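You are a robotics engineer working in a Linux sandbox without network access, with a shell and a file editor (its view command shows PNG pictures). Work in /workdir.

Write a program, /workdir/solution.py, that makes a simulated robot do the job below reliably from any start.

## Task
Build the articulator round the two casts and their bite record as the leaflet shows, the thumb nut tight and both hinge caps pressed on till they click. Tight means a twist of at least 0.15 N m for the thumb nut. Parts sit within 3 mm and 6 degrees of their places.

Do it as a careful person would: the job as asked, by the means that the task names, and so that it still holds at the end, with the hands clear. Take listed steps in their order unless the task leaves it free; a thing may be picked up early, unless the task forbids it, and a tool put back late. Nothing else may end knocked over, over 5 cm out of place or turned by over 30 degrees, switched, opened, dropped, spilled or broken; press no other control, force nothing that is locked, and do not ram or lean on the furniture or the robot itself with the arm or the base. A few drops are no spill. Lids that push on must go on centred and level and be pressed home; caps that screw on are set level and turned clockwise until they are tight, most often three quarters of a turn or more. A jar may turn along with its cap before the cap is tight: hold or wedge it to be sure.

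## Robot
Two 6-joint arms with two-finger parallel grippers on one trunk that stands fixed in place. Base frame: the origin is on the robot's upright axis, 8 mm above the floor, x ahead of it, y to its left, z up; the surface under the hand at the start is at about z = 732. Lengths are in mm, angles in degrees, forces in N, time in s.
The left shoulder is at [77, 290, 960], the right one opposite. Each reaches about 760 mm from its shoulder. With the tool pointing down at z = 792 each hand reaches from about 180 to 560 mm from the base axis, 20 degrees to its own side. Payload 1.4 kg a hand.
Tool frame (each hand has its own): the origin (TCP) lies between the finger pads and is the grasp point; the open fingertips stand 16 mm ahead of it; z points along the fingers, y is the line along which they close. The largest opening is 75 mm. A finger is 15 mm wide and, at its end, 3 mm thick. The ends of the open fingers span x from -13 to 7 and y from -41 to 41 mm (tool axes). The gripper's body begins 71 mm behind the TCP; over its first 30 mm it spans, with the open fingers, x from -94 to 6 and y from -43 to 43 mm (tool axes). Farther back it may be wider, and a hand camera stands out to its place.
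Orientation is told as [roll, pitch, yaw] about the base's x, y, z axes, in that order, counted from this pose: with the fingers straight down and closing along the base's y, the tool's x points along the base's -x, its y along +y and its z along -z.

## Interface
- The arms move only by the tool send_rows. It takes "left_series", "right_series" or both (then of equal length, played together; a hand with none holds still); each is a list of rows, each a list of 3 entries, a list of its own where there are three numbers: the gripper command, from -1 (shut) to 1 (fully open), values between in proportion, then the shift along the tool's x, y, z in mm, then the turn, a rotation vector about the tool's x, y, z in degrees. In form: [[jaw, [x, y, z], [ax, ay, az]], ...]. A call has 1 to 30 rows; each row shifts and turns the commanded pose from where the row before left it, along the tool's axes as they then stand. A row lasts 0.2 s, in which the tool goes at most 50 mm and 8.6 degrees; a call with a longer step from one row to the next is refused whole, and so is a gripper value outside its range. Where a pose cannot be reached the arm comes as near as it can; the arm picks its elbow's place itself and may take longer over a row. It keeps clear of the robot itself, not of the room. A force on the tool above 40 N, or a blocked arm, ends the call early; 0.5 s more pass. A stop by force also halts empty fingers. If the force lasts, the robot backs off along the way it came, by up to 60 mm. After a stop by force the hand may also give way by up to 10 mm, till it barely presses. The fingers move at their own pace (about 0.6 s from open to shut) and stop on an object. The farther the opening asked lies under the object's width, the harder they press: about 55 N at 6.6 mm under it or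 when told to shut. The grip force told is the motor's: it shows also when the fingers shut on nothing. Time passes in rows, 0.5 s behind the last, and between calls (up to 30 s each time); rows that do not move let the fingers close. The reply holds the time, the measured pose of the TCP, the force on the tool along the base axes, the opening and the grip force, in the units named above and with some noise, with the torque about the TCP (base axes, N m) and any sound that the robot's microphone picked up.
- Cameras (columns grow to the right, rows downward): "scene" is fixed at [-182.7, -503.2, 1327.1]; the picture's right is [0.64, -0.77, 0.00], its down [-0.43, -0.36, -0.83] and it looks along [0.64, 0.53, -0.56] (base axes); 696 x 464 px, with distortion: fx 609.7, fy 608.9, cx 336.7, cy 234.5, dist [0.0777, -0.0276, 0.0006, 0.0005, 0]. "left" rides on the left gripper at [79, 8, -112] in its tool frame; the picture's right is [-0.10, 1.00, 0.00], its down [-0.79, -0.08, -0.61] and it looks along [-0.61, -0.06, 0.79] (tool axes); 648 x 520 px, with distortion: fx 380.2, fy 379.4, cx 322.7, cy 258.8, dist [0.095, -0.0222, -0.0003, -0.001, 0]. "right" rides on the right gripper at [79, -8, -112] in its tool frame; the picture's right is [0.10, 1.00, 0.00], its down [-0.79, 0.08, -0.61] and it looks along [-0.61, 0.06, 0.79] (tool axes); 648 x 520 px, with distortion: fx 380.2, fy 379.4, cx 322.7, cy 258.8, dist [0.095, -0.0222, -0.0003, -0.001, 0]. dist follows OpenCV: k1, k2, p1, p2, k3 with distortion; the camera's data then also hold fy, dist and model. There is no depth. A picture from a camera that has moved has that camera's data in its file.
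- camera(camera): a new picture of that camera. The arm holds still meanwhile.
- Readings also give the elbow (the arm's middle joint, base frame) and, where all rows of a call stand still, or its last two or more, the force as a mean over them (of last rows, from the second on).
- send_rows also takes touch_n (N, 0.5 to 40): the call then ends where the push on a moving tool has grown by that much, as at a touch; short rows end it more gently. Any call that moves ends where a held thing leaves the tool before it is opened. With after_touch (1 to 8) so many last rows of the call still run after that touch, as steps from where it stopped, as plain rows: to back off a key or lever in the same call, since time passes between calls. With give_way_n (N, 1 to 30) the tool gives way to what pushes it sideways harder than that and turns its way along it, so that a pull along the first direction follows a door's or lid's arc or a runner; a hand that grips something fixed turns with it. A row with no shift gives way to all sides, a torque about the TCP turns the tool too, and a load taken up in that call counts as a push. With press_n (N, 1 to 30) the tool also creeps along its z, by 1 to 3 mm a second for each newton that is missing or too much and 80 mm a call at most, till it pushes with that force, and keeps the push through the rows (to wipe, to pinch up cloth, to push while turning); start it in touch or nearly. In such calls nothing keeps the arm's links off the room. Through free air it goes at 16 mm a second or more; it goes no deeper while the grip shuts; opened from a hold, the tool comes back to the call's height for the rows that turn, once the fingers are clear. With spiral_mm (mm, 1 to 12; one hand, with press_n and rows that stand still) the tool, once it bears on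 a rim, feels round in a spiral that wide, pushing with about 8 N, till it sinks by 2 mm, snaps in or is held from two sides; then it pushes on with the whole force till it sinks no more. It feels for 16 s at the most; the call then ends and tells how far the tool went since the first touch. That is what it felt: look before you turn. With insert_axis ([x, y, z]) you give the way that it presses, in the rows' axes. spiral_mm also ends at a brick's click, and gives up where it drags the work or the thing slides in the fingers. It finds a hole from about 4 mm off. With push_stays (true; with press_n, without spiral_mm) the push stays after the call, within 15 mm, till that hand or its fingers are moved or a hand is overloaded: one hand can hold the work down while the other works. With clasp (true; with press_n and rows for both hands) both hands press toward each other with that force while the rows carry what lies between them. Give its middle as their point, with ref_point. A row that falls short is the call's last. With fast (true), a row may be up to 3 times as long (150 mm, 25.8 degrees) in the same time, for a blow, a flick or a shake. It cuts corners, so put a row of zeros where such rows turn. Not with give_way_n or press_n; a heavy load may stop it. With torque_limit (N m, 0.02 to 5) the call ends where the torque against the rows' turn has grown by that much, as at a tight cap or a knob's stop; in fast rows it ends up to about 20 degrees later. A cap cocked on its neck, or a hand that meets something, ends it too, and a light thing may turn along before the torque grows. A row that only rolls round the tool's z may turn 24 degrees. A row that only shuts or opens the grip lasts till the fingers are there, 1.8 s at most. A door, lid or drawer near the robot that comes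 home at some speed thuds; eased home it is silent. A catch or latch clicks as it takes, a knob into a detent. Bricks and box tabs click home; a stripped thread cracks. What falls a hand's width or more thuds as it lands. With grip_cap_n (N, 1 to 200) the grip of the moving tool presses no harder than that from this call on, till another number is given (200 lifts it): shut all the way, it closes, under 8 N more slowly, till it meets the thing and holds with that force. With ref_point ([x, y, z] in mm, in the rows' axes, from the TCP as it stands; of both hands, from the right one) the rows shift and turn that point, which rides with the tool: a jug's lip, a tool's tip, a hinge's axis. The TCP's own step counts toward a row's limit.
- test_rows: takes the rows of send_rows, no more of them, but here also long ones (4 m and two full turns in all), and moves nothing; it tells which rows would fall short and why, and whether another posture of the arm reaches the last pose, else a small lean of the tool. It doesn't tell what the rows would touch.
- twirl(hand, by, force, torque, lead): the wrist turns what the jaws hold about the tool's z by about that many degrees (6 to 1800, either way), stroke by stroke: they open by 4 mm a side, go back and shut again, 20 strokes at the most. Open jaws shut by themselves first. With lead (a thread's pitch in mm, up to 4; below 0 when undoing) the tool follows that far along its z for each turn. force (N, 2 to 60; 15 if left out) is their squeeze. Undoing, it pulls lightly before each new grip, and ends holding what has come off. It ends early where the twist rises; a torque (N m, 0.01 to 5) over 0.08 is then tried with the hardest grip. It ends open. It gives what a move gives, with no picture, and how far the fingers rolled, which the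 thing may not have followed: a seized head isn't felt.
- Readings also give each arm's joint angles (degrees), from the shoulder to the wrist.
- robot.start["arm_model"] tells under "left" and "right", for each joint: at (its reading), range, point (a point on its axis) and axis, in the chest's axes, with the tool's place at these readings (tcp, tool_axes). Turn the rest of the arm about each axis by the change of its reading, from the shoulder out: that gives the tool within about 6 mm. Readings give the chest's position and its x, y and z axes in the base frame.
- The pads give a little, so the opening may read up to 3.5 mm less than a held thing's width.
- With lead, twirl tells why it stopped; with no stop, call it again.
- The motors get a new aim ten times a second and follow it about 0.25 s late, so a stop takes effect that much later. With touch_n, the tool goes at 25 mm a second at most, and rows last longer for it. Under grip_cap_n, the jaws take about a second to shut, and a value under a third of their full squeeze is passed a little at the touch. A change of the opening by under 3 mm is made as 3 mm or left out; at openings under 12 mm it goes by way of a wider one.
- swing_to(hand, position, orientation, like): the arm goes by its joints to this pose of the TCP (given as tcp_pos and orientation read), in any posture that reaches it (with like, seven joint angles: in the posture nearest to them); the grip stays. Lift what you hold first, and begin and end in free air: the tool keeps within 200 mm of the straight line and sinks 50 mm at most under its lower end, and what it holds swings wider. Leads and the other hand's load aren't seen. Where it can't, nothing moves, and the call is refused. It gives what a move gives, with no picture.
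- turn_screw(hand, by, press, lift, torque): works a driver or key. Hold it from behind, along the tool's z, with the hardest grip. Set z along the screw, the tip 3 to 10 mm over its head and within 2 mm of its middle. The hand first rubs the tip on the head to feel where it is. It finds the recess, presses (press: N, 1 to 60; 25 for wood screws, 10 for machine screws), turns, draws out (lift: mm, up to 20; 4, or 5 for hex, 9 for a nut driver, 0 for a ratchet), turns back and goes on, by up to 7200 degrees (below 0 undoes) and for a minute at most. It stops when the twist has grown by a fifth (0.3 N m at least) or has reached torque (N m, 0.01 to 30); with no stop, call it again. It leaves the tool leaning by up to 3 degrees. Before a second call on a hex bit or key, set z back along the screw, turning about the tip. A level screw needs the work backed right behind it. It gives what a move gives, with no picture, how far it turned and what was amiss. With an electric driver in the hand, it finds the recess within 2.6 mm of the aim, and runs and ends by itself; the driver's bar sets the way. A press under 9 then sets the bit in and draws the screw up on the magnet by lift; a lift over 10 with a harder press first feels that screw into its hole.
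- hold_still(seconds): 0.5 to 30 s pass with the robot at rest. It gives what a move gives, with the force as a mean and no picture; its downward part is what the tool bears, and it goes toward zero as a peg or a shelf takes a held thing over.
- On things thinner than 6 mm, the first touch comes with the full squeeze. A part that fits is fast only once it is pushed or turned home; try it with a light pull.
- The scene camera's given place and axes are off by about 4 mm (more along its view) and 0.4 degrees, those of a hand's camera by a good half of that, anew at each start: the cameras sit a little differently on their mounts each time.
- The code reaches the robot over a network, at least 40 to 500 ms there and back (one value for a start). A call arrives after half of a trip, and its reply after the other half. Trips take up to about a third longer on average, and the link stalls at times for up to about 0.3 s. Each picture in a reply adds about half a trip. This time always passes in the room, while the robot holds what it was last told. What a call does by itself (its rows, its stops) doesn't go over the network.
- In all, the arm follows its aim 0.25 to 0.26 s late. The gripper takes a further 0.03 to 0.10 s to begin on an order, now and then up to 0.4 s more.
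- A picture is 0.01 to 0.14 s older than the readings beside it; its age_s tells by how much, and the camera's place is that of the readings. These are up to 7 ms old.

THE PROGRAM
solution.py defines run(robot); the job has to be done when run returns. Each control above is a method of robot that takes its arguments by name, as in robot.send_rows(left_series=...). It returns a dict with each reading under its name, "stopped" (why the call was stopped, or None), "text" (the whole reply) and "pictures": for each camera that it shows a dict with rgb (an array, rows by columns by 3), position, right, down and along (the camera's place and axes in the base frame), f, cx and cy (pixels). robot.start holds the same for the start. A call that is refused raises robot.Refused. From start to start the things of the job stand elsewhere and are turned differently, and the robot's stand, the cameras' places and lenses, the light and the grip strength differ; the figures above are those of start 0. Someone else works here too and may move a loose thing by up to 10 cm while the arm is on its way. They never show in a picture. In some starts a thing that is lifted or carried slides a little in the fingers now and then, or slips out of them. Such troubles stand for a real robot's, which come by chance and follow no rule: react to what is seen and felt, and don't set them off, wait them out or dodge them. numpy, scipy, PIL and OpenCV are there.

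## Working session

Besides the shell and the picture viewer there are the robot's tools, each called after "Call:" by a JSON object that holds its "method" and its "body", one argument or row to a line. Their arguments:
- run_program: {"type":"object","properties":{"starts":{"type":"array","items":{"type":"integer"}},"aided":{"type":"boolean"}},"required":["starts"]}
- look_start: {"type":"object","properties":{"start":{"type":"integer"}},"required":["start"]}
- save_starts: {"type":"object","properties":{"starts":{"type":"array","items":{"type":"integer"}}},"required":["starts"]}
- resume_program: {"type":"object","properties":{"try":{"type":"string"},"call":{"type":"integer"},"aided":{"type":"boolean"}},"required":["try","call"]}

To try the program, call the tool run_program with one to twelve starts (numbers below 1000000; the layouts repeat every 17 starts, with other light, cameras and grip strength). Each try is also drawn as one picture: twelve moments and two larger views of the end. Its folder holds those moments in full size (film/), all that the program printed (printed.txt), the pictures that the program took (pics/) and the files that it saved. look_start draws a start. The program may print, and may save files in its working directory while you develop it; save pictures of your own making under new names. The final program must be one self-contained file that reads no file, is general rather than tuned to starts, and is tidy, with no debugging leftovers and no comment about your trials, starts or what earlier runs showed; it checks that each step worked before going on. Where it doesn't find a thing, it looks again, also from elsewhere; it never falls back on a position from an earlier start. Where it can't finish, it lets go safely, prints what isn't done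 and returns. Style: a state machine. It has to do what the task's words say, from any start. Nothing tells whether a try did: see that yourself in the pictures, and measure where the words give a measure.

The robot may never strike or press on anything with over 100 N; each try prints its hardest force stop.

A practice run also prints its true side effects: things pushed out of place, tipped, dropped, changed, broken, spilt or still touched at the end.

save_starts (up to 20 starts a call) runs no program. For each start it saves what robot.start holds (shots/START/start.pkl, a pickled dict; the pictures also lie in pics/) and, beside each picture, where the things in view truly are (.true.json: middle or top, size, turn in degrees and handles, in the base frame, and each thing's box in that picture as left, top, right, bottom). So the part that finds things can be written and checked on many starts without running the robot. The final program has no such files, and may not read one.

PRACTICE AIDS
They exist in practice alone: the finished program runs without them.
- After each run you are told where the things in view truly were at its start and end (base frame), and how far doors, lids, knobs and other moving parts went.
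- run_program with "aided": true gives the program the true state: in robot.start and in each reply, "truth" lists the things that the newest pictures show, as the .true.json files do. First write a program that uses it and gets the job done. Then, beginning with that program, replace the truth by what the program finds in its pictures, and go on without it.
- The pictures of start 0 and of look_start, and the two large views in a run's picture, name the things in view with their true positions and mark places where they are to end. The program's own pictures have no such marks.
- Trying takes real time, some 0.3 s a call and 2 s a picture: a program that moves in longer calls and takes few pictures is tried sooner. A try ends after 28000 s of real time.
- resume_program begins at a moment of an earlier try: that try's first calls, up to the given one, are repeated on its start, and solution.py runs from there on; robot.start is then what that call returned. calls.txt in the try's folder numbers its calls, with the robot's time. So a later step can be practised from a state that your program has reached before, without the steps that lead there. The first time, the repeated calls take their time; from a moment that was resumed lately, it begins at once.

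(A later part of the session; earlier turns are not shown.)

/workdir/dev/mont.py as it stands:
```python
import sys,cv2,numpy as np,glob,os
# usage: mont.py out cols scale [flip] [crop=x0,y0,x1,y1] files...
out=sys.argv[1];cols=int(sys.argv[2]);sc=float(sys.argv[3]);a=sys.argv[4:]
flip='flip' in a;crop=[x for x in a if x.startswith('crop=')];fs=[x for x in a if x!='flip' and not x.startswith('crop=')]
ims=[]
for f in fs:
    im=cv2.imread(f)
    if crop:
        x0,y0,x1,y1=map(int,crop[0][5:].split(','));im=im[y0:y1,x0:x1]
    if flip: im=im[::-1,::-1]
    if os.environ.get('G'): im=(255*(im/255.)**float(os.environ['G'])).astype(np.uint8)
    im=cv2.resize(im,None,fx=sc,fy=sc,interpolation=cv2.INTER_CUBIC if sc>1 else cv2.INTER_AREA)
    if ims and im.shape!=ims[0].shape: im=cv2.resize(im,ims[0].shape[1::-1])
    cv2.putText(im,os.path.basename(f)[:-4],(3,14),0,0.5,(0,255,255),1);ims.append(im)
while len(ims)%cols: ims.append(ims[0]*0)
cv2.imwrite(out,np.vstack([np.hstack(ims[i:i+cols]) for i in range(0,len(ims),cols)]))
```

```bash
cd /workdir && sed -n '/^INSERT right cap #822/,/^PRESS right cap #843/p' runs/021_start6/log.txt | cut -c1-200 | grep -v surprise; python3 dev/truth.py 021_start6 815 1260 | grep -o '^[0-9]*\|Rcap[^|]*' | tr '\n' ' ' | sed 's/\([0-9]* \)\+\([0-9]* Rcap\)/\2/g' | cut -c1-1200
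```

```text
INSERT right cap #822 t=1571 cpu=152
    creep #824 [-1.3  1.7 -0.   0.1 -0.3  0.4] -> [-0.4  0.1 -0.  -0.3 -0.5  0. ] dq [-0.1  -0.01 -0.02  0.07 -0.58 -0.09] F [-1.2 -0.7 -0.7]
  look #825 p167 r 0.7s llea 87/29, ucas 53/41, rpos 91/75, aarm 79/55, tnut 95/100, lcap 99/100, rcap 91/84
      to target [ 1.12 -0.24 11.21  0.48  0.02  0.01]
    creep #826 [-0.5  0.6  0.6 -0.3 -0.4 -0. ] -> [-1.   0.6  0.  -0.  -0.2  0.1] dq [ 0.18  0.1  -0.15  0.11  0.53  0.05] F [-0.5 -0.2  0.2]
    creep #827 [-1.   0.6  0.  -0.  -0.2  0.1] -> [ 1.4  0.3  0.9 -0.1 -0.8 -0.1] dq [-0.08 -0.02  0.04  0.46 -0.61 -0.09] F [-0.4  0.2 -0.2]
    creep #828 [ 1.4  0.3  0.9 -0.1 -0.8 -0.1] -> [ 0.5 -0.2  0.4 -0.3 -0.6 -0.1] dq [ 0.05 -0.   -0.02 -0.3   0.16  0.07] F [-0.3  0.4  0.4]
    creep #829 [-0.2 -0.6 -4.4 -0.5 -0.2 -0.1] -> [ 0.6 -0.2  0.5 -0.2 -0.7 -0.1] dq [-0.01  0.62 -0.02 -0.05 -0.05 -0.01] F [-0.7 -0.4  0.3] push 0.0 h 6.48
    creep #830 [ 0.6 -0.2 -5.  -0.2 -0.7 -0.1] -> [-3.4 -2.4 -5.4 -0.8  0.5 -0.1] dq [ 0.01  0.01  0.52 -1.77 -0.01  0.01] F [1.3 0.1 2. ] push 0.0 h 6.92
    creep #831 [-3.4 -2.4 -5.  -0.8  0.5 -0.1] -> [-2.9 -0.9 -3.5 -0.5  0.5  0.1] dq [ 0.04 -0.13  0.35 -0.18  0.4   0.02] F [-0.3  0.   4.9] push 2.5 h 5.43
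    creep #832 [-2.9 -0.9 -5.  -0.5  0.5  0.1] -> [-2.9 -1.2 -5.1 -0.6  0.5  0. ] dq [-0.04  0.01 -0.03 -0.04 -0.21 -0.07] F [-1.7 -1.6  1.7] push 0.0 h 5.53
   #833 send_rows {'heard': 'snap'}
    creep #833 [-2.9 -1.2 -5.  -0.6  0.5  0. ] -> [ 0.4  0.7  1.1  0.  -0.6  0. ] dq [ 0.01  0.67 -0.01  0.71  0.02  0.04] F [-1.3 -0.4  2.2] push 2.5 h -0.59
    creep #834 [ 0.4  0.7 -2.5  0.  -0.6  0. ] -> [-0.7 -0.1 -2.9 -0.2 -0.3  0. ] dq [ 0.05 -0.05  0.11 -0.49  0.1   0.03] F [-1.  -0.8  2.9] push 0.0 h -0.20
    creep #835 [-0.7 -0.1 -2.5 -0.2 -0.3  0. ] -> [-1.  -0.3 -1.5 -0.3 -0.   0. ] dq [-0.01 -0.08  0.45 -0.7   0.05 -0.01] F [ 0.8 -0.5  4.9] push 2.5 h -1.24
    creep #836 [-1.  -0.3 -2.5 -0.3 -0.   0. ] -> [-1.2 -0.3 -2.7 -0.3  0.   0. ] dq [ 0.02  0.02 -0.07  0.    0.04  0.01] F [-3.5 -1.9  2. ] push 0.0 h -1.06
    creep #837 [-1.2 -0.3 -2.5 -0.3  0.   0. ] -> [-1.1 -0.2 -2.7 -0.2 -0.   0. ] dq [ 0.01  0.08 -0.07  0.19  0.02 -0.  ] F [-1.6 -1.2  2.6] push 2.5 h -0.87
    creep #838 [-1.1 -0.2 -2.5 -0.2 -0.   0. ] -> [-0.7 -0.  -1.9 -0.2 -0.2  0.1] dq [-0.02  0.06 -0.    0.09 -0.02 -0.01] F [-2.7 -2.1  4.9] push 5.0 h -1.43
  look #840 p168 r 0.7s llea 89/29, brec 87/25, !ucas 46/43, rpos 91/73, aarm 80/49, tnut 95/100, lcap 97/100, rcap 88/79
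      to target [ 1.07  0.34 -0.25  0.11  0.09 -0.32]
RELEASE right cap #840 t=1603 cpu=153
    jaws #841 (43.0,) 42.80 0.1 F [-2.1 -0.6 -0.9]
    follow #842 r 6 [488. -56. 898.] q [29. 29. 91. 23. 88. -1.] err [-0.03  0.18 -0.2  -0.23 -0.   -0.01] load [-0.5  -0.18 -0.87  0.63 -0.18 -0.66] fr [0.27 1.44 0.97 0.83 0.58 0.64]
VERIFY right cap #842 t=1608 cpu=153
  look #843 p169 r 0.4s llea 79/33, ucas 54/23, rpos 82/48, aarm 85/51, tnut 93/100, lcap 97/100, rcap 99/100
    seat error [ 2.36  1.1  -0.85  0.28 -0.04 -0.32]
CHOOSE right cap #843 t=1608 cpu=154
PRESS right cap #843 t=1608 cpu=154
825 Rcap 2,0,840 Rcap 2,0,0 t843 Rcap 1,0,0 t861 Rcap 1,0,886 Rcap 0,0,931 Rcap 5,3,1 t934 Rcap 0,0,956 Rcap -1,0,969 Rcap 1,0,0 t972 Rcap 1,-1,993 Rcap 0,-1,1025 Rcap -1,-1,1040 Rcap 2,0,0 t1043 Rcap 1,0,0 t1067 Rcap 0,-1,1116 Rcap -2,-1,12 t1132 Rcap 0,0,1135 Rcap 0,-1,0 1182 1195 1197 1213 
```

```bash
cd /workdir && sed -n '/^INSERT thumb nut #361/,/^RECOVER/p' runs/021_start8/log.txt | cut -c1-200 | grep -v surprise; sed -n '/^INSERT left cap #706/,/^INSERT left cap #735/p' runs/021_start11/log.txt | grep -E '^[A-Z]|seat error|stopover' | cut -c1-150
```

```text
INSERT thumb nut #361 t=694 cpu=48
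    creep #363 [ 3.1  1.1  3.3  0.3 -0.5  0. ] -> [0.5 0.6 1.9 0.1 0.1 0.3] dq [ 0.09 -0.06  0.03 -0.64  0.52  0.09] F [ 0.6 -0.1 -0.1]
  look #364 p84 r 0.8s llea 82/34, !ucas 38/55, rpos 90/52, aarm 78/84, tnut 92/96
      to target [ 0.09  0.51 14.33  0.19 -0.52 -0.34]
    creep #365 [ 0.4 -0.1  1.8  0.1  0.2  0.3] -> [0.6 0.1 2.  0.1 0.1 0.3] dq [-0.06 -0.11  0.1  -0.04 -0.15 -0.01] F [ 1.3  0.  -1.2]
    creep #366 [0.6 0.1 2.  0.1 0.1 0.3] -> [ 0.8 -0.1  2.   0.1  0.1  0.3] dq [ 0.09 -0.02  0.05 -0.03 -0.   -0.  ] F [ 1.6  1.1 -0.7]
    creep #367 [ 0.8 -0.1  2.   0.1  0.1  0.3] -> [ 0.9 -0.2  2.   0.1  0.1  0.3] dq [ 0.01 -0.    0.    0.    0.    0.01] F [ 1.7  1.1 -1.4]
    creep #368 [ 0.9 -0.2  2.   0.1  0.1  0.3] -> [ 0.9 -0.2  1.9  0.1  0.1  0.3] dq [ 0.01 -0.   -0.01 -0.    0.    0.  ] F [ 0.9 -0.1  0.1]
    creep #369 [ 0.9 -0.2  1.9  0.1  0.1  0.3] -> [ 1.1 -0.5  1.8  0.1  0.2  0.3] dq [ 0.04 -0.01  0.01  0.    0.02  0.01] F [ 1.5  1.  -1. ]
    creep #370 [ 1.1 -0.5  1.8  0.1  0.2  0.3] -> [ 1.1 -1.1 -0.1 -0.2  0.2  0.1] dq [-0.31 -0.19 -0.05  0.04 -0.4  -0.  ] F [ 1.3 -0.3 -1.1]
    creep #371 [ 0.5 -1.5 -5.2 -0.5  0.5  0.1] -> [-0.1 -0.7 -5.  -0.3  0.6  0.3] dq [ 0.04  0.14 -0.03  0.05  0.48 -0.03] F [-2.1 -1.  -0.3] push 0.0 h 15.97
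    creep #372 [-0.1 -0.7 -5.  -0.3  0.6  0.3] -> [ 2.1  1.  -0.1  0.3 -0.1  0.3] dq [ 0.06  0.41  0.    0.53  0.   -0.02] F [0.4 0.6 2.2] push 2.5 h 11.02
    creep #373 [ 2.1  1.  -5.   0.3 -0.1  0.3] -> [-0.6 -0.9 -1.4 -0.   0.2  0.3] dq [ 0.05  0.7   0.01 -1.2  -0.1   0.03] F [-1.9 -0.9  0.2] push 0.0 h 7.46
    creep #374 [-0.6 -0.9 -5.  -0.   0.2  0.3] -> [-0.3 -0.7 -3.   0.1  0.   0.3] dq [-0.06  0.22 -0.   -0.01 -0.08  0.01] F [-2.2 -1.3 -0.1] push 0.0 h 5.50
    creep #375 [-0.3 -0.7 -5.   0.1  0.   0.3] -> [-1.7 -1.8 -5.  -0.3  0.5  0.3] dq [ 0.03  0.03  0.35 -0.92  0.07 -0.02] F [-1.  -1.   1.7] push 0.0 h 5.45
    creep #376 [-1.7 -1.8 -5.  -0.3  0.5  0.3] -> [-1.4 -1.5 -4.6 -0.2  0.4  0.3] dq [ 0.04  0.01  0.04  0.12  0.09 -0.03] F [-2.5 -0.4  2.3] push 2.5 h 5.01
    creep #377 [-1.4 -1.5 -5.  -0.2  0.4  0.3] -> [-1.  -1.2 -4.1 -0.1  0.3  0.3] dq [-0.04  0.08 -0.03  0.09 -0.02 -0.01] F [-1.5 -1.1  5.7] push 5.0 h 4.10
  look #379 p85 r 1.1s llea 86/32, brec 99/27, !ucas 36/53, rpos 90/58, aarm 79/77, tnut 80/94
      to target [ 1.89  1.88  5.07  0.28 -0.55 -0.48]
RELEASE thumb nut #379 t=724 cpu=50
    jaws #380 (40.0,) 40.20 0.1 F [ 1.  -0.1 -0.4]
    follow #381 r 6 [489.  31. 915.] q [36. 31. 87. 18. 84. -1.] err [ 0.08 -0.17 -0.73 -0.14 -0.01  0.  ] load [-0.14 -0.21 -0.39 -0.17 -0.05  0.2 ] fr [0.23 1.34 0.88 0.87 0.86 0.67]
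VERIFY thumb nut #381 t=730 cpu=50
  look #382 p86 r 0.6s llea 88/42, rpos 78/23, aarm 79/61, tnut 92/99
      NUT [ 3.5  1.2  4.5  0.7 -0.6 -0.5] [ 1.9  0.3 -0.2  0.5  0.5  0.2] [ 1.  -0.7  0.2 -0.5  0.7  0.1] [ 0.5 -0.4  0.1 -0.2  0.2  0.1]
  SETBACK Setback('it does not sit right')
RECOVER thumb nut #382 t=730 cpu=51
INSERT left cap #706 t=1258 cpu=105
RELEASE left cap #715 t=1271 cpu=106
VERIFY left cap #717 t=1276 cpu=106
    seat error [ -89.87 -227.51 -116.23    1.44   -1.01    0.45]
CHOOSE left cap #718 t=1276 cpu=106
PLAN left cap #718 t=1276 cpu=106
APPROACH left cap #718 t=1276 cpu=107
GRIP left cap #724 t=1292 cpu=107
LIFT left cap #729 t=1302 cpu=107
CARRY left cap #731 t=1304 cpu=107
INSERT left cap #735 t=1313 cpu=108
```

```bash
cd /workdir && sed -n '/^LIFT bite record/,/^RECOVER/p' runs/021_start10/log.txt | head -60 | grep -vE 'follow|surprise frame' | cut -c1-170; python3 - <<'E'
import pickle
c=pickle.load(open('/workdir/runs/021_start10/calls.pkl','rb'))
for i,(n,k,r) in enumerate(c):
    if 140<i<185 and n=='camera':
        print(i+1,[(t['centre'],t['yaw'],t['tilt']) for t in r['truth'] if t['name']=='bite record'])
E
```

```text
LIFT bite record #147 t=254 cpu=17
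  look #149 p38 l 0.3s brec 89/96, ucas 75/24
      surprise bite record [-0.22 -0.01  0.13  0.05 -0.56  0.01]
      to target [ 28.87 270.1  -39.45  -0.34   0.12 -29.03]
CARRY bite record #149 t=257 cpu=18
  look #153 p39 l 0.4s ffra 97/65, ssta 98/20, mpla 94/47, lcas 96/54, brec 95/94, ucas 62/56, aarm 64/21
      surprise bite record [-0.03  0.01  0.14 -0.05 -0.03 -0.04]
      to target [-0.52  2.66 18.76  0.02 -0.06  0.76]
INSERT bite record #153 t=269 cpu=18
    creep #154 [  1.6  -3.1 -12.   -0.2  -0.4  -0.8] -> [ 1.1  0.8  1.4 -0.1 -0.2 -0.3] dq [ 0.45  1.09  1.06 -2.38  0.01 -0.02] F [ 1.9 -1.1  1.1]
  look #155 p40 l 0.3s ffra 95/63, mpla 96/47, lcas 95/51, brec 96/94, ucas 54/44
      surprise bite record [-0.01 -0.    0.06  0.04  0.03  0.04]
      to target [-0.12 -1.27  5.3   0.01 -0.18  0.35]
    creep #156 [ 1.2  0.8  1.5 -0.2 -0.2 -0.3] -> [ 0.8 -0.7  0.7 -0.7 -0.1 -0.3] dq [ 0.   -0.04 -0.23  0.3   0.52 -0.08] F [-0.9  1.  -1. ]
    creep #157 [ 0.8 -0.7  0.7 -0.7 -0.1 -0.3] -> [ 0.6 -0.3  0.8 -0.5 -0.1 -0.3] dq [-0.01  0.02  0.05 -0.16 -0.24 -0.01] F [-1.4  1.1 -1.3]
    creep #158 [-0.6  0.1 -3.4 -0.4  0.3 -0.3] -> [-1.9  0.7 -2.8 -0.3  0.6 -0.3] dq [-0.    0.06 -0.01 -0.35  0.04  0.05] F [-1.   0.9  0.2] push 0.0 h 5.34
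    creep #159 [-1.9  0.7 -5.  -0.3  0.6 -0.3] -> [-0.3  0.1 -0.6 -0.5  0.1 -0.3] dq [ 0.02  0.55  0.1  -0.09  0.07 -0.04] F [0.8 0.1 2.1] push 2.5 h 0.94
    creep #160 [-0.3  0.1 -2.5 -0.5  0.1 -0.3] -> [-0.3  0.2 -2.5 -0.5  0.1 -0.3] dq [-0.01 -0.02 -0.02  0.   -0.05 -0.  ] F [0.8 0.5 2.2] push 0.0 h 0.95
    creep #161 [-0.3  0.2 -2.5 -0.5  0.1 -0.3] -> [-0.7  0.3 -2.2 -0.4  0.2 -0.3] dq [-0.05  0.04  0.03 -0.13 -0.02  0.02] F [-0.7  0.   2.8] push 2.5 h 0.63
    creep #162 [-0.7  0.3 -2.5 -0.4  0.2 -0.3] -> [-2.7  0.6  0.2 -0.4  0.8 -0.3] dq [ 0.05 -0.    0.51 -1.07  0.28  0.03] F [ 1.  -0.5  5. ] push 5.0 h -2.08
    creep #163 [-2.7  0.6 -2.5 -0.4  0.8 -0.3] -> [-2.1  0.5 -2.6 -0.4  0.6 -0.3] dq [ 0.02 -0.03 -0.03  0.21 -0.08 -0.04] F [-1.   0.1  1.1] push 0.0 h -1.95
    creep #164 [-2.1  0.5 -2.5 -0.4  0.6 -0.3] -> [-2.2  0.5 -2.5 -0.4  0.7 -0.3] dq [-0.05  0.04  0.02 -0.09 -0.04  0.02] F [-1.3  0.1  1.9] push 2.5 h -1.99
    creep #165 [-2.2  0.5 -2.5 -0.4  0.7 -0.3] -> [-2.2  0.5 -1.8 -0.4  0.6 -0.3] dq [ 0.01  0.09 -0.03 -0.06  0.07 -0.05] F [-2.5  1.5  4.5] push 5.0 h -2.67
  look #167 p41 l 0.4s ffra 96/62, mpla 96/47, lcas 95/54, brec 55/96, ucas 51/42
      surprise bite record [-0.07  0.01  0.02 -0.06  0.07 -0.04]
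      to target [ 2.72 -0.43 -1.9   0.39 -0.67  0.3 ]
TRUE_UP bite record #167 t=291 cpu=19
    creep #168 [-2.5  0.2  2.9  0.  -0.  -0.3] -> [-0.3 -0.3  2.1  0.  -0.1 -0.3] dq [-0.03 -0.59  0.94 -0.29 -0.2  -0.09] F [ 3.  -2.1 -0.7]
  look #169 p42 l 0.4s ffra 94/62, mpla 91/47, lcas 96/54, brec 60/97, ucas 53/42
      surprise bite record [-2.08 -0.07  4.87 -0.48 10.46 -0.46]
      to target [-0.5  -0.2   3.57 -0.18  9.88 -0.14]
RELEASE bite record #169 t=293 cpu=19
    jaws #170 (75.0,) 74.90 0.1 F [ 3.2 -1.1  0.1]
VERIFY bite record #171 t=298 cpu=19
  look #172 p43 l 0.3s ffra 96/68, mpla 90/47, lcas 94/52, brec 80/100, ucas 64/58, aarm 64/27
      surprise bite record [-1.04 -0.15 -0.4   0.   -2.63 -0.7 ]
  SETBACK Setback('it does not sit right')
RECOVER bite record #172 t=298 cpu=20
LIFT bite record #189 t=330 cpu=22
  look #191 p47 l 0.5s ffra 94/57, itab 87/100, mpla 62/32, lcas 87/71, brec 93/89, !aarm 32/39
      surprise bite record [-0.06 -0.55  0.02 -0.28  0.2   0.55]
      to target [-1.75 -0.31 25.69  0.17  0.09  0.01]
CARRY bite record #191 t=333 cpu=22
  look #193 p48 l 0.4s ffra 94/55, itab 90/100, mpla 64/32, lcas 89/73, brec 89/86, !aarm 39/22
      surprise bite record [ 0.01 -0.01  0.   -0.06  0.19 -0.1 ]
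      to target [-0.39 -1.25 19.41 -0.02  0.28 -0.34]
INSERT bite record #193 t=335 cpu=22
142 [([490.0, 406.0, 746.0], -119.0, 0)]
145 [([490.0, 406.0, 746.0], -119.0, 0)]
149 [([487.0, 406.0, 765.0], -119.0, 1)]
153 [([459.0, 139.0, 823.0], -89.0, 0)]
155 [([460.0, 135.0, 809.0], -89.0, 0)]
167 [([463.0, 136.0, 812.0], -89.0, 25)]
169 [([461.0, 136.0, 813.0], -89.0, 25)]
172 [([458.0, 136.0, 805.0], -90.0, 0)]
176 [([458.0, 136.0, 805.0], -90.0, 0)]
179 [([458.0, 136.0, 805.0], -90.0, 0)]
183 [([458.0, 136.0, 805.0], -90.0, 0)]
```

```bash
cd /workdir && awk '/^INSERT left post/{f=1} f{print} /^RECOVER/{if(f)exit}' runs/021_start11/log.txt | grep -vE 'follow|surprise frame' | cut -c1-190 | tail -32; cat dev/replay.py
```

```text
INSERT left post #220 t=396 cpu=27
  look #222 p58 l 0.7s llea 91/43, ucas 65/58, lpos 64/82
      surprise left post [-0.09  0.01  0.03 -0.02 -0.03 -0.04]
      to target [-0.57  0.04 20.04 -0.08 -0.06 -0.02]
    creep #223 [ 2.  -0.3  3.1 -0.  -0.4  0. ] -> [ 1.3 -0.2  0.2  0.  -0.2  0. ] dq [ 0.03 -0.42 -0.18  0.39  0.01  0.01] F [ 1.9 -0.1 -1.6]
    creep #224 [ 1.3 -0.2  0.2  0.  -0.2  0. ] -> [ 1.2 -0.2  0.2  0.  -0.2  0. ] dq [-0.01  0.05  0.03 -0.07  0.   -0.01] F [-0.3 -0.1 -0.5]
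    creep #225 [ 1.2 -0.2  0.2  0.  -0.2  0. ] -> [ 1.2 -0.2  0.2  0.  -0.2  0. ] dq [-0.01 -0.    0.    0.    0.   -0.01] F [ 1.  -0.2 -1.1]
    creep #226 [ 1.2 -0.2  0.2  0.  -0.2  0. ] -> [ 1.2 -0.1  0.2  0.  -0.2  0. ] dq [ 0.05  0.01 -0.01 -0.01 -0.    0.02] F [-0.1 -0.3 -0.6]
    creep #227 [ 1.2 -0.1  0.2  0.  -0.2  0. ] -> [ 1.1 -0.3  0.1  0.  -0.1  0. ] dq [-0.11 -0.03  0.02 -0.   -0.04  0.04] F [ 0.9  0.2 -0.7]
    creep #228 [ 1.1 -0.3  0.1  0.  -0.1  0. ] -> [ 1.  -0.4  0.1  0.  -0.1  0. ] dq [-0.01  0.05 -0.02 -0.01 -0.03 -0.05] F [-0.2  0.  -0.8]
    creep #229 [-0.5 -0.1 -4.   0.1  0.3  0. ] -> [-0.5 -0.1  0.7  0.1  0.1  0. ] dq [ 0.12  0.83  0.08 -0.61  0.08  0.03] F [-0.1 -0.1 -1.4] push 0.0 h 18.25
    creep #230 [-0.5 -0.1 -5.   0.1  0.1  0. ] -> [-0.6 -0.1 -4.2  0.1  0.   0. ] dq [ 0.03  0.14  0.01 -0.12 -0.    0.02] F [-2.5  0.8  3. ] push 0.0 h 17.48
    creep #231 [-0.6 -0.1 -5.   0.1  0.   0. ] -> [-0.1 -0.2 -4.4  0.  -0.1  0. ] dq [0.04 0.06 0.04 0.03 0.07 0.02] F [-2.3  0.9  4.7] push 2.5 h 16.86
    creep #232 [-0.1 -0.2 -5.   0.  -0.1  0. ] -> [ 0.2 -0.3 -4.6  0.  -0.1  0. ] dq [-0.02  0.05  0.02 -0.01  0.01 -0.05] F [-1.9  0.6  8.2] push 5.0 h 16.44
  look #234 p59 l 0.8s llea 91/43, ucas 61/58, lpos 65/80
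      surprise left post [-0.01 -0.    0.01 -0.02 -0.06 -0.01]
      to target [ 0.32 -0.12 17.28 -0.12 -0.08  0.02]
    creep #235 [ 1.1 -0.2  3.1  0.  -0.3 -0. ] -> [ 1.  -0.2  1.2  0.  -0.3 -0. ] dq [ 0.01 -0.28 -0.15  0.39  0.05  0.05] F [ 1.4 -0.8 -1.2]
    creep #236 [-0.5  0.1 -2.9  0.1  0.1 -0. ] -> [-1.   0.2 -1.8  0.1  0.2 -0. ] dq [-0.1   0.33  0.05 -0.32 -0.01 -0.05] F [-0.8 -0.6  1.5] push 0.0 h 18.04
    creep #237 [-1.   0.2 -5.   0.1  0.2 -0. ] -> [-0.7  0.2 -4.5  0.1  0.1 -0. ] dq [ 0.15  0.06  0.02 -0.03  0.05  0.07] F [-2.6  0.5  3.7] push 0.0 h 17.58
    creep #238 [-0.7  0.2 -5.   0.1  0.1 -0. ] -> [-0.4  0.1 -4.4  0.1  0.  -0. ] dq [-0.02  0.07  0.01  0.01  0.02 -0.09] F [-3.7 -0.2  5.4] push 2.5 h 17.02
    creep #239 [-0.4  0.1 -5.   0.1  0.  -0. ] -> [ 0.3 -0.1 -4.2  0.1 -0.1 -0. ] dq [-0.01  0.04  0.11 -0.07  0.04 -0.  ] F [-3.1  0.6  9.6] push 5.0 h 16.22
  look #241 p60 l 0.8s llea 92/43, ucas 64/58, lpos 79/83
      surprise left post [  6.92   0.68 -15.15   0.53  -5.65  -1.14]
      to target [ 7.48  0.53  2.06  0.42 -5.75 -1.09]
RELEASE left post #241 t=429 cpu=30
    jaws #242 (34.0,) 34.00 0.0 F [ 0.3  0.5 -0.2]
VERIFY left post #243 t=434 cpu=30
  look #244 p61 l 0.4s llea 88/62, ucas 82/27, lpos 83/48
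      surprise left post [ 0.61 -0.25  0.33 -0.47  0.42  0.47]
  SETBACK Setback('it does not sit right')
RECOVER left post #244 t=434 cpu=30
"""python3 dev/replay.py run [-v] [upto=N] [show=N,N]: replays the pictures of an aided run through the present perception"""
import sys,os,glob,json,re,pickle
os.environ['OPENBLAS_NUM_THREADS']='1'
text=''.join(open(f).read()+'\n' for f in sorted(glob.glob('/workdir/src/*.py')))+open('/workdir/dev/wrapper.py').read()
exec(compile(text,'all','exec'));open('/tmp/all.py','w').write(text)
TRUE={'incisal table':'incisal table','mounting plate':'mounting plate','lower cast':'yellow lower cast','bite record':'bite record','upper cast':'green upper cast','left post':'fork post','right post':'fork post','arm':'articulator arm','thumb nut':'thumb nut','left cap':'hinge cap','right cap':'hinge cap','incisal pin':'incisal pin'}
MID={'incisal table':11,'mounting plate':10,'yellow lower cast':20.5,'bite record':5.5,'green upper cast':30.3,'fork post':57,'articulator arm':6,'thumb nut':7,'hinge cap':7.5,'incisal pin':57}
def pic(f):
    d=json.load(open(f[:-3]+'json'));d['rgb']=cv2.imread(f)[...,::-1];return d
class Fake:
    Refused=RuntimeError;pics=0;clock=0;truth=[]
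    def camera(s,camera): return {'pictures':{camera:pic(s.file)}}
def replay(name,verbose=False,upto=9999,show=()):
    global JOB
    d='/workdir/runs/'+name;calls=pickle.load(open(d+'/calls.pkl','rb'));lines=open(d+'/log.txt').read().split('\n')
    files=[f for f in sorted(glob.glob(d+'/pics/*.png'),key=lambda f:int(os.path.basename(f).split('_')[0])) if '/000_' not in f]
    r=Fake();r.start=pickle.load(open(d+'/start.pkl','rb')) if os.path.exists(d+'/start.pkl') else pickle.load(open('/workdir/shots/%s/start.pkl'%name.split('start')[1],'rb'))
    r.start['pictures']={h:pic(d+'/pics/000_%s.png'%h) for h in SIDE}
    JOB=job=Job(r);w=job.world;events={}
    for l in lines:
        m=re.match(r'([A-Z_]+) ([a-z ]*) #(\d+)',l)
        if m: events.setdefault(int(m[3]),[]).append((m[1],m[2]))
        m=re.match(r'    creep #(\d+).*push 5',l)
        if m: events.setdefault(int(m[1]),[]).append(('JOSTLE',''))
    snaps=sorted(glob.glob(d+'/s*_lift.pkl') or glob.glob(d+'/s*_insert.pkl'));out=[];frame=None;state=''
    os.makedirs('/tmp/rp',exist_ok=True);os.chdir('/tmp/rp')
    for i,(what,k,rep) in enumerate(calls[:upto]):
        r.n=i+1
        for ev,part in events.get(i,[]):
            if ev!='JOSTLE': state=ev
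            if part: job.part=w.named[part]
            if ev=='JOSTLE': w.jostle()
            if ev=='LIFT':
                f=[s for s in snaps if int(os.path.basename(s)[1:5])>=i]
                if not f: return out
                u=_U(open(f[0],'rb'));u.spy=r;m=u.load().move;job.hand=getattr(w,m.hand.name)
                stop=m.stopover and (w.frame if isinstance(m.stopover[0],Thing) else w.bench,m.stopover[1])
                job.move=Move(m.cost,job.hand,m.grip,min((t@m.pick for t in job.part.turns()),key=lambda p:norm(to_twist(inverse(job.hand.tool.placed)@job.part.placed@p)[3:])),m.place,stop);job.take_hold()
            if ev=='RELEASE': job.give_up_hold()
            if ev=='CHOOSE' and job.part and job.part.parent is w.frame and not job.move.stopover: job.part.set_on=True
            if ev=='SEARCH' and not job.held: job.part.found=False
        if what!='camera': getattr(w,k.get('hand') or ('left' if 'left_series' in k else 'right')).take(rep)
        else:
            r.file=files[r.pics];r.pics+=1;h=getattr(w,k['camera'])
            if state=='PREPARE': w.study_fingers(h);continue
            Sight.study=study if r.n in show or verbose else (lambda s:(setattr(s,'fits',{}),setattr(s,'learned',{}),_study(s))[2])
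            globals()['SIGHT']=Sight(w,h,h.picture())
            if r.n==upto: return SIGHT
            _log.clear();seen=SIGHT.study()
            if verbose or r.n in show: print('\n'.join(_log))
            frame=next((t for t in rep['truth'] if t['name']=='articulator frame'),frame)
            for x in w.parts:
                if (x.parent is w.frame or (x is job.held and state=='INSERT')) and x in SIGHT.fits and SIGHT.fits[x].seen>.2:
                    F=upright(*(np.array(frame['centre'])-[0,0,14]),frame['yaw']+90);est=inverse(w.frame.placed)@x.placed;p=apply(est,[0,0,MID[TRUE[x.name]]])
                    c=[(np.r_[p-apply(inverse(F),t['centre']),0 if x.kind.period==ROUND else wrap(yaw_of(est)-t['yaw']+frame['yaw'],x.kind.period),tilt_of(est)-t['tilt']]) for t in rep['truth'] if t['name']==TRUE[x.name]]
                    if c: out.append((name,r.n,x.name,x is job.held,x in seen,min(c,key=lambda e:norm(e[:3]))))
    return out
if __name__=='__main__':
    opt=dict(a.split('=') for a in sys.argv if '=' in a);runs=[a.rstrip('/').split('/')[-1] for a in sys.argv[1:] if 'start' in a and '=' not in a]
    if 'set' in opt: exec(opt['set'].replace(':','='))
    def one(n): return replay(n,'-v' in sys.argv,int(opt.get('upto',9999)),[int(x) for x in opt.get('show','').split(',') if x])
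    cv2.setNumThreads(1)
    out=sum(multiprocessing.Pool(2).map(one,runs,1) if len(runs)>1 else [one(runs[0])],[])
    for held in (True,False):
        e=np.array([o[5] for o in out if o[3]==held]).reshape(-1,5)
        if len(e): print('held' if held else 'seated',len(e),'mean',e.mean(0),'rms',np.sqrt((e**2).mean(0)),'unconfirmed',sum(not o[4] for o in out if o[3]==held))
    done=set()
    for o in out:
        if (norm(o[5][:3])>float(opt.get('lim',2.2)) or np.abs(o[5][3:]).max()>2.2) and (o[0],o[2],o[3]) not in done: done.add((o[0],o[2],o[3]));print(*o[:5],o[5].round(1))
    pickle.dump(out,open('/tmp/replay.pkl','wb'))
```

```bash
cd /workdir && python3 - <<'E'
import pickle
c=pickle.load(open('/workdir/runs/021_start11/calls.pkl','rb'))
for i,(n,k,r) in enumerate(c):
    if 200<i<275 and n=='camera':
        print(i+1,[(t['centre'],t['yaw'],t['tilt']) for t in r['truth'] if t['name'] in('fork post','articulator frame')])
E
sed -n '/^PLAN left post/,/^INSERT left post/p' runs/021_start11/log.txt | head -30 | grep -v 'follow\|creep' | cut -c1-160
python3 dev/mont.py /tmp/m.png 2 0.75 runs/021_start11/v0216.jpg runs/021_start11/v0222.jpg runs/021_start11/v0234.jpg runs/021_start11/v0241.jpg
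```

```text
206 [([503.0, -68.0, 802.0], -91.0, 0), ([502.0, -168.0, 802.0], -91.0, 0), ([419.0, 173.0, 749.0], -91.0, 0)]
209 [([503.0, -68.0, 802.0], -91.0, 0), ([502.0, -168.0, 802.0], -91.0, 0), ([419.0, 173.0, 749.0], -91.0, 0)]
216 [([501.0, -67.0, 811.0], -90.0, 1), ([502.0, -167.0, 802.0], -90.0, 0), ([419.0, 173.0, 749.0], -91.0, 0)]
220 [([485.0, 227.0, 818.0], -91.0, 0), ([502.0, -167.0, 802.0], -90.0, 0), ([419.0, 173.0, 749.0], -91.0, 0)]
222 [([485.0, 227.0, 803.0], -91.0, 0), ([502.0, -167.0, 802.0], -90.0, 0), ([419.0, 173.0, 749.0], -91.0, 0)]
234 [([486.0, 227.0, 800.0], -91.0, 0), ([502.0, -167.0, 802.0], -90.0, 0), ([419.0, 173.0, 749.0], -91.0, 0)]
241 [([486.0, 227.0, 800.0], -91.0, 0), ([502.0, -167.0, 802.0], -90.0, 0), ([419.0, 173.0, 749.0], -91.0, 0)]
244 [([486.0, 227.0, 800.0], -91.0, 0), ([502.0, -167.0, 802.0], -90.0, 0), ([419.0, 173.0, 749.0], -91.0, 0)]
248 [([486.0, 227.0, 800.0], -91.0, 0), ([502.0, -167.0, 802.0], -90.0, 0), ([419.0, 173.0, 749.0], -91.0, 0)]
253 [([486.0, 227.0, 800.0], -91.0, 0), ([502.0, -167.0, 802.0], -90.0, 0), ([419.0, 173.0, 749.0], -91.0, 0)]
255 [([486.0, 227.0, 800.0], -91.0, 0), ([502.0, -167.0, 802.0], -90.0, 0), ([419.0, 173.0, 749.0], -91.0, 0)]
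264 [([484.0, 228.0, 833.0], -91.0, 1), ([502.0, -167.0, 802.0], -90.0, 0), ([419.0, 173.0, 749.0], -91.0, 0)]
266 [([484.0, 228.0, 831.0], -91.0, 0), ([502.0, -167.0, 802.0], -90.0, 0), ([419.0, 173.0, 749.0], -91.0, 0)]
268 [([487.0, 227.0, 823.0], -91.0, 1), ([502.0, -167.0, 802.0], -90.0, 0), ([419.0, 173.0, 749.0], -91.0, 0)]
275 [([489.0, 227.0, 820.0], -91.0, 1), ([502.0, -167.0, 802.0], -90.0, 0), ([419.0, 173.0, 749.0], -91.0, 0)]
PLAN left post #201 t=354 cpu=24
    left Grip(width=18, low=72, x=0.0, yaw=0.0, cost=0.0) tilt 36 cost 1.7 
APPROACH left post #201 t=354 cpu=24
    jaws #202 (34.0,) 34.00 0.0 F [ 0.5  0.2 -0.9]
  look #206 p54 l 0.5s llea 93/25, ssta 94/25, lpos 79/79, rpos 85/82, lcap 99/79, ipin 82/82
      surprise left post [-0.72 -1.59 -0.24 -0.2   0.16  0.21]
GRIP left post #206 t=367 cpu=25
  look #209 p55 l 1.0s ssta 98/37, lpos 77/93, rpos 79/90, tnut 92/64, lcap 99/34, ipin 90/81
      surprise left post [ 0.22 -0.07  0.25 -0.05 -0.01  0.27]
    jaws #214 (0, 40) 17.60 34.4 F [-1.7  1.4  0. ]
LIFT left post #214 t=383 cpu=26
  look #216 p56 l 0.8s llea 80/23, ssta 95/33, lpos 62/81, rpos 79/90, lcap 99/59, ipin 84/85
      surprise left post [-0.24 -0.69  0.07 -0.63  0.05  0.82]
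      to target [  19.22 -294.72   28.7     0.43    0.71    1.19]
CARRY left post #216 t=386 cpu=27
  look #220 p57 l 0.5s llea 91/47, ucas 80/52, lpos 66/82
      surprise left post [-0.03  0.05 -0.01 -0.01 -0.05 -0.  ]
```

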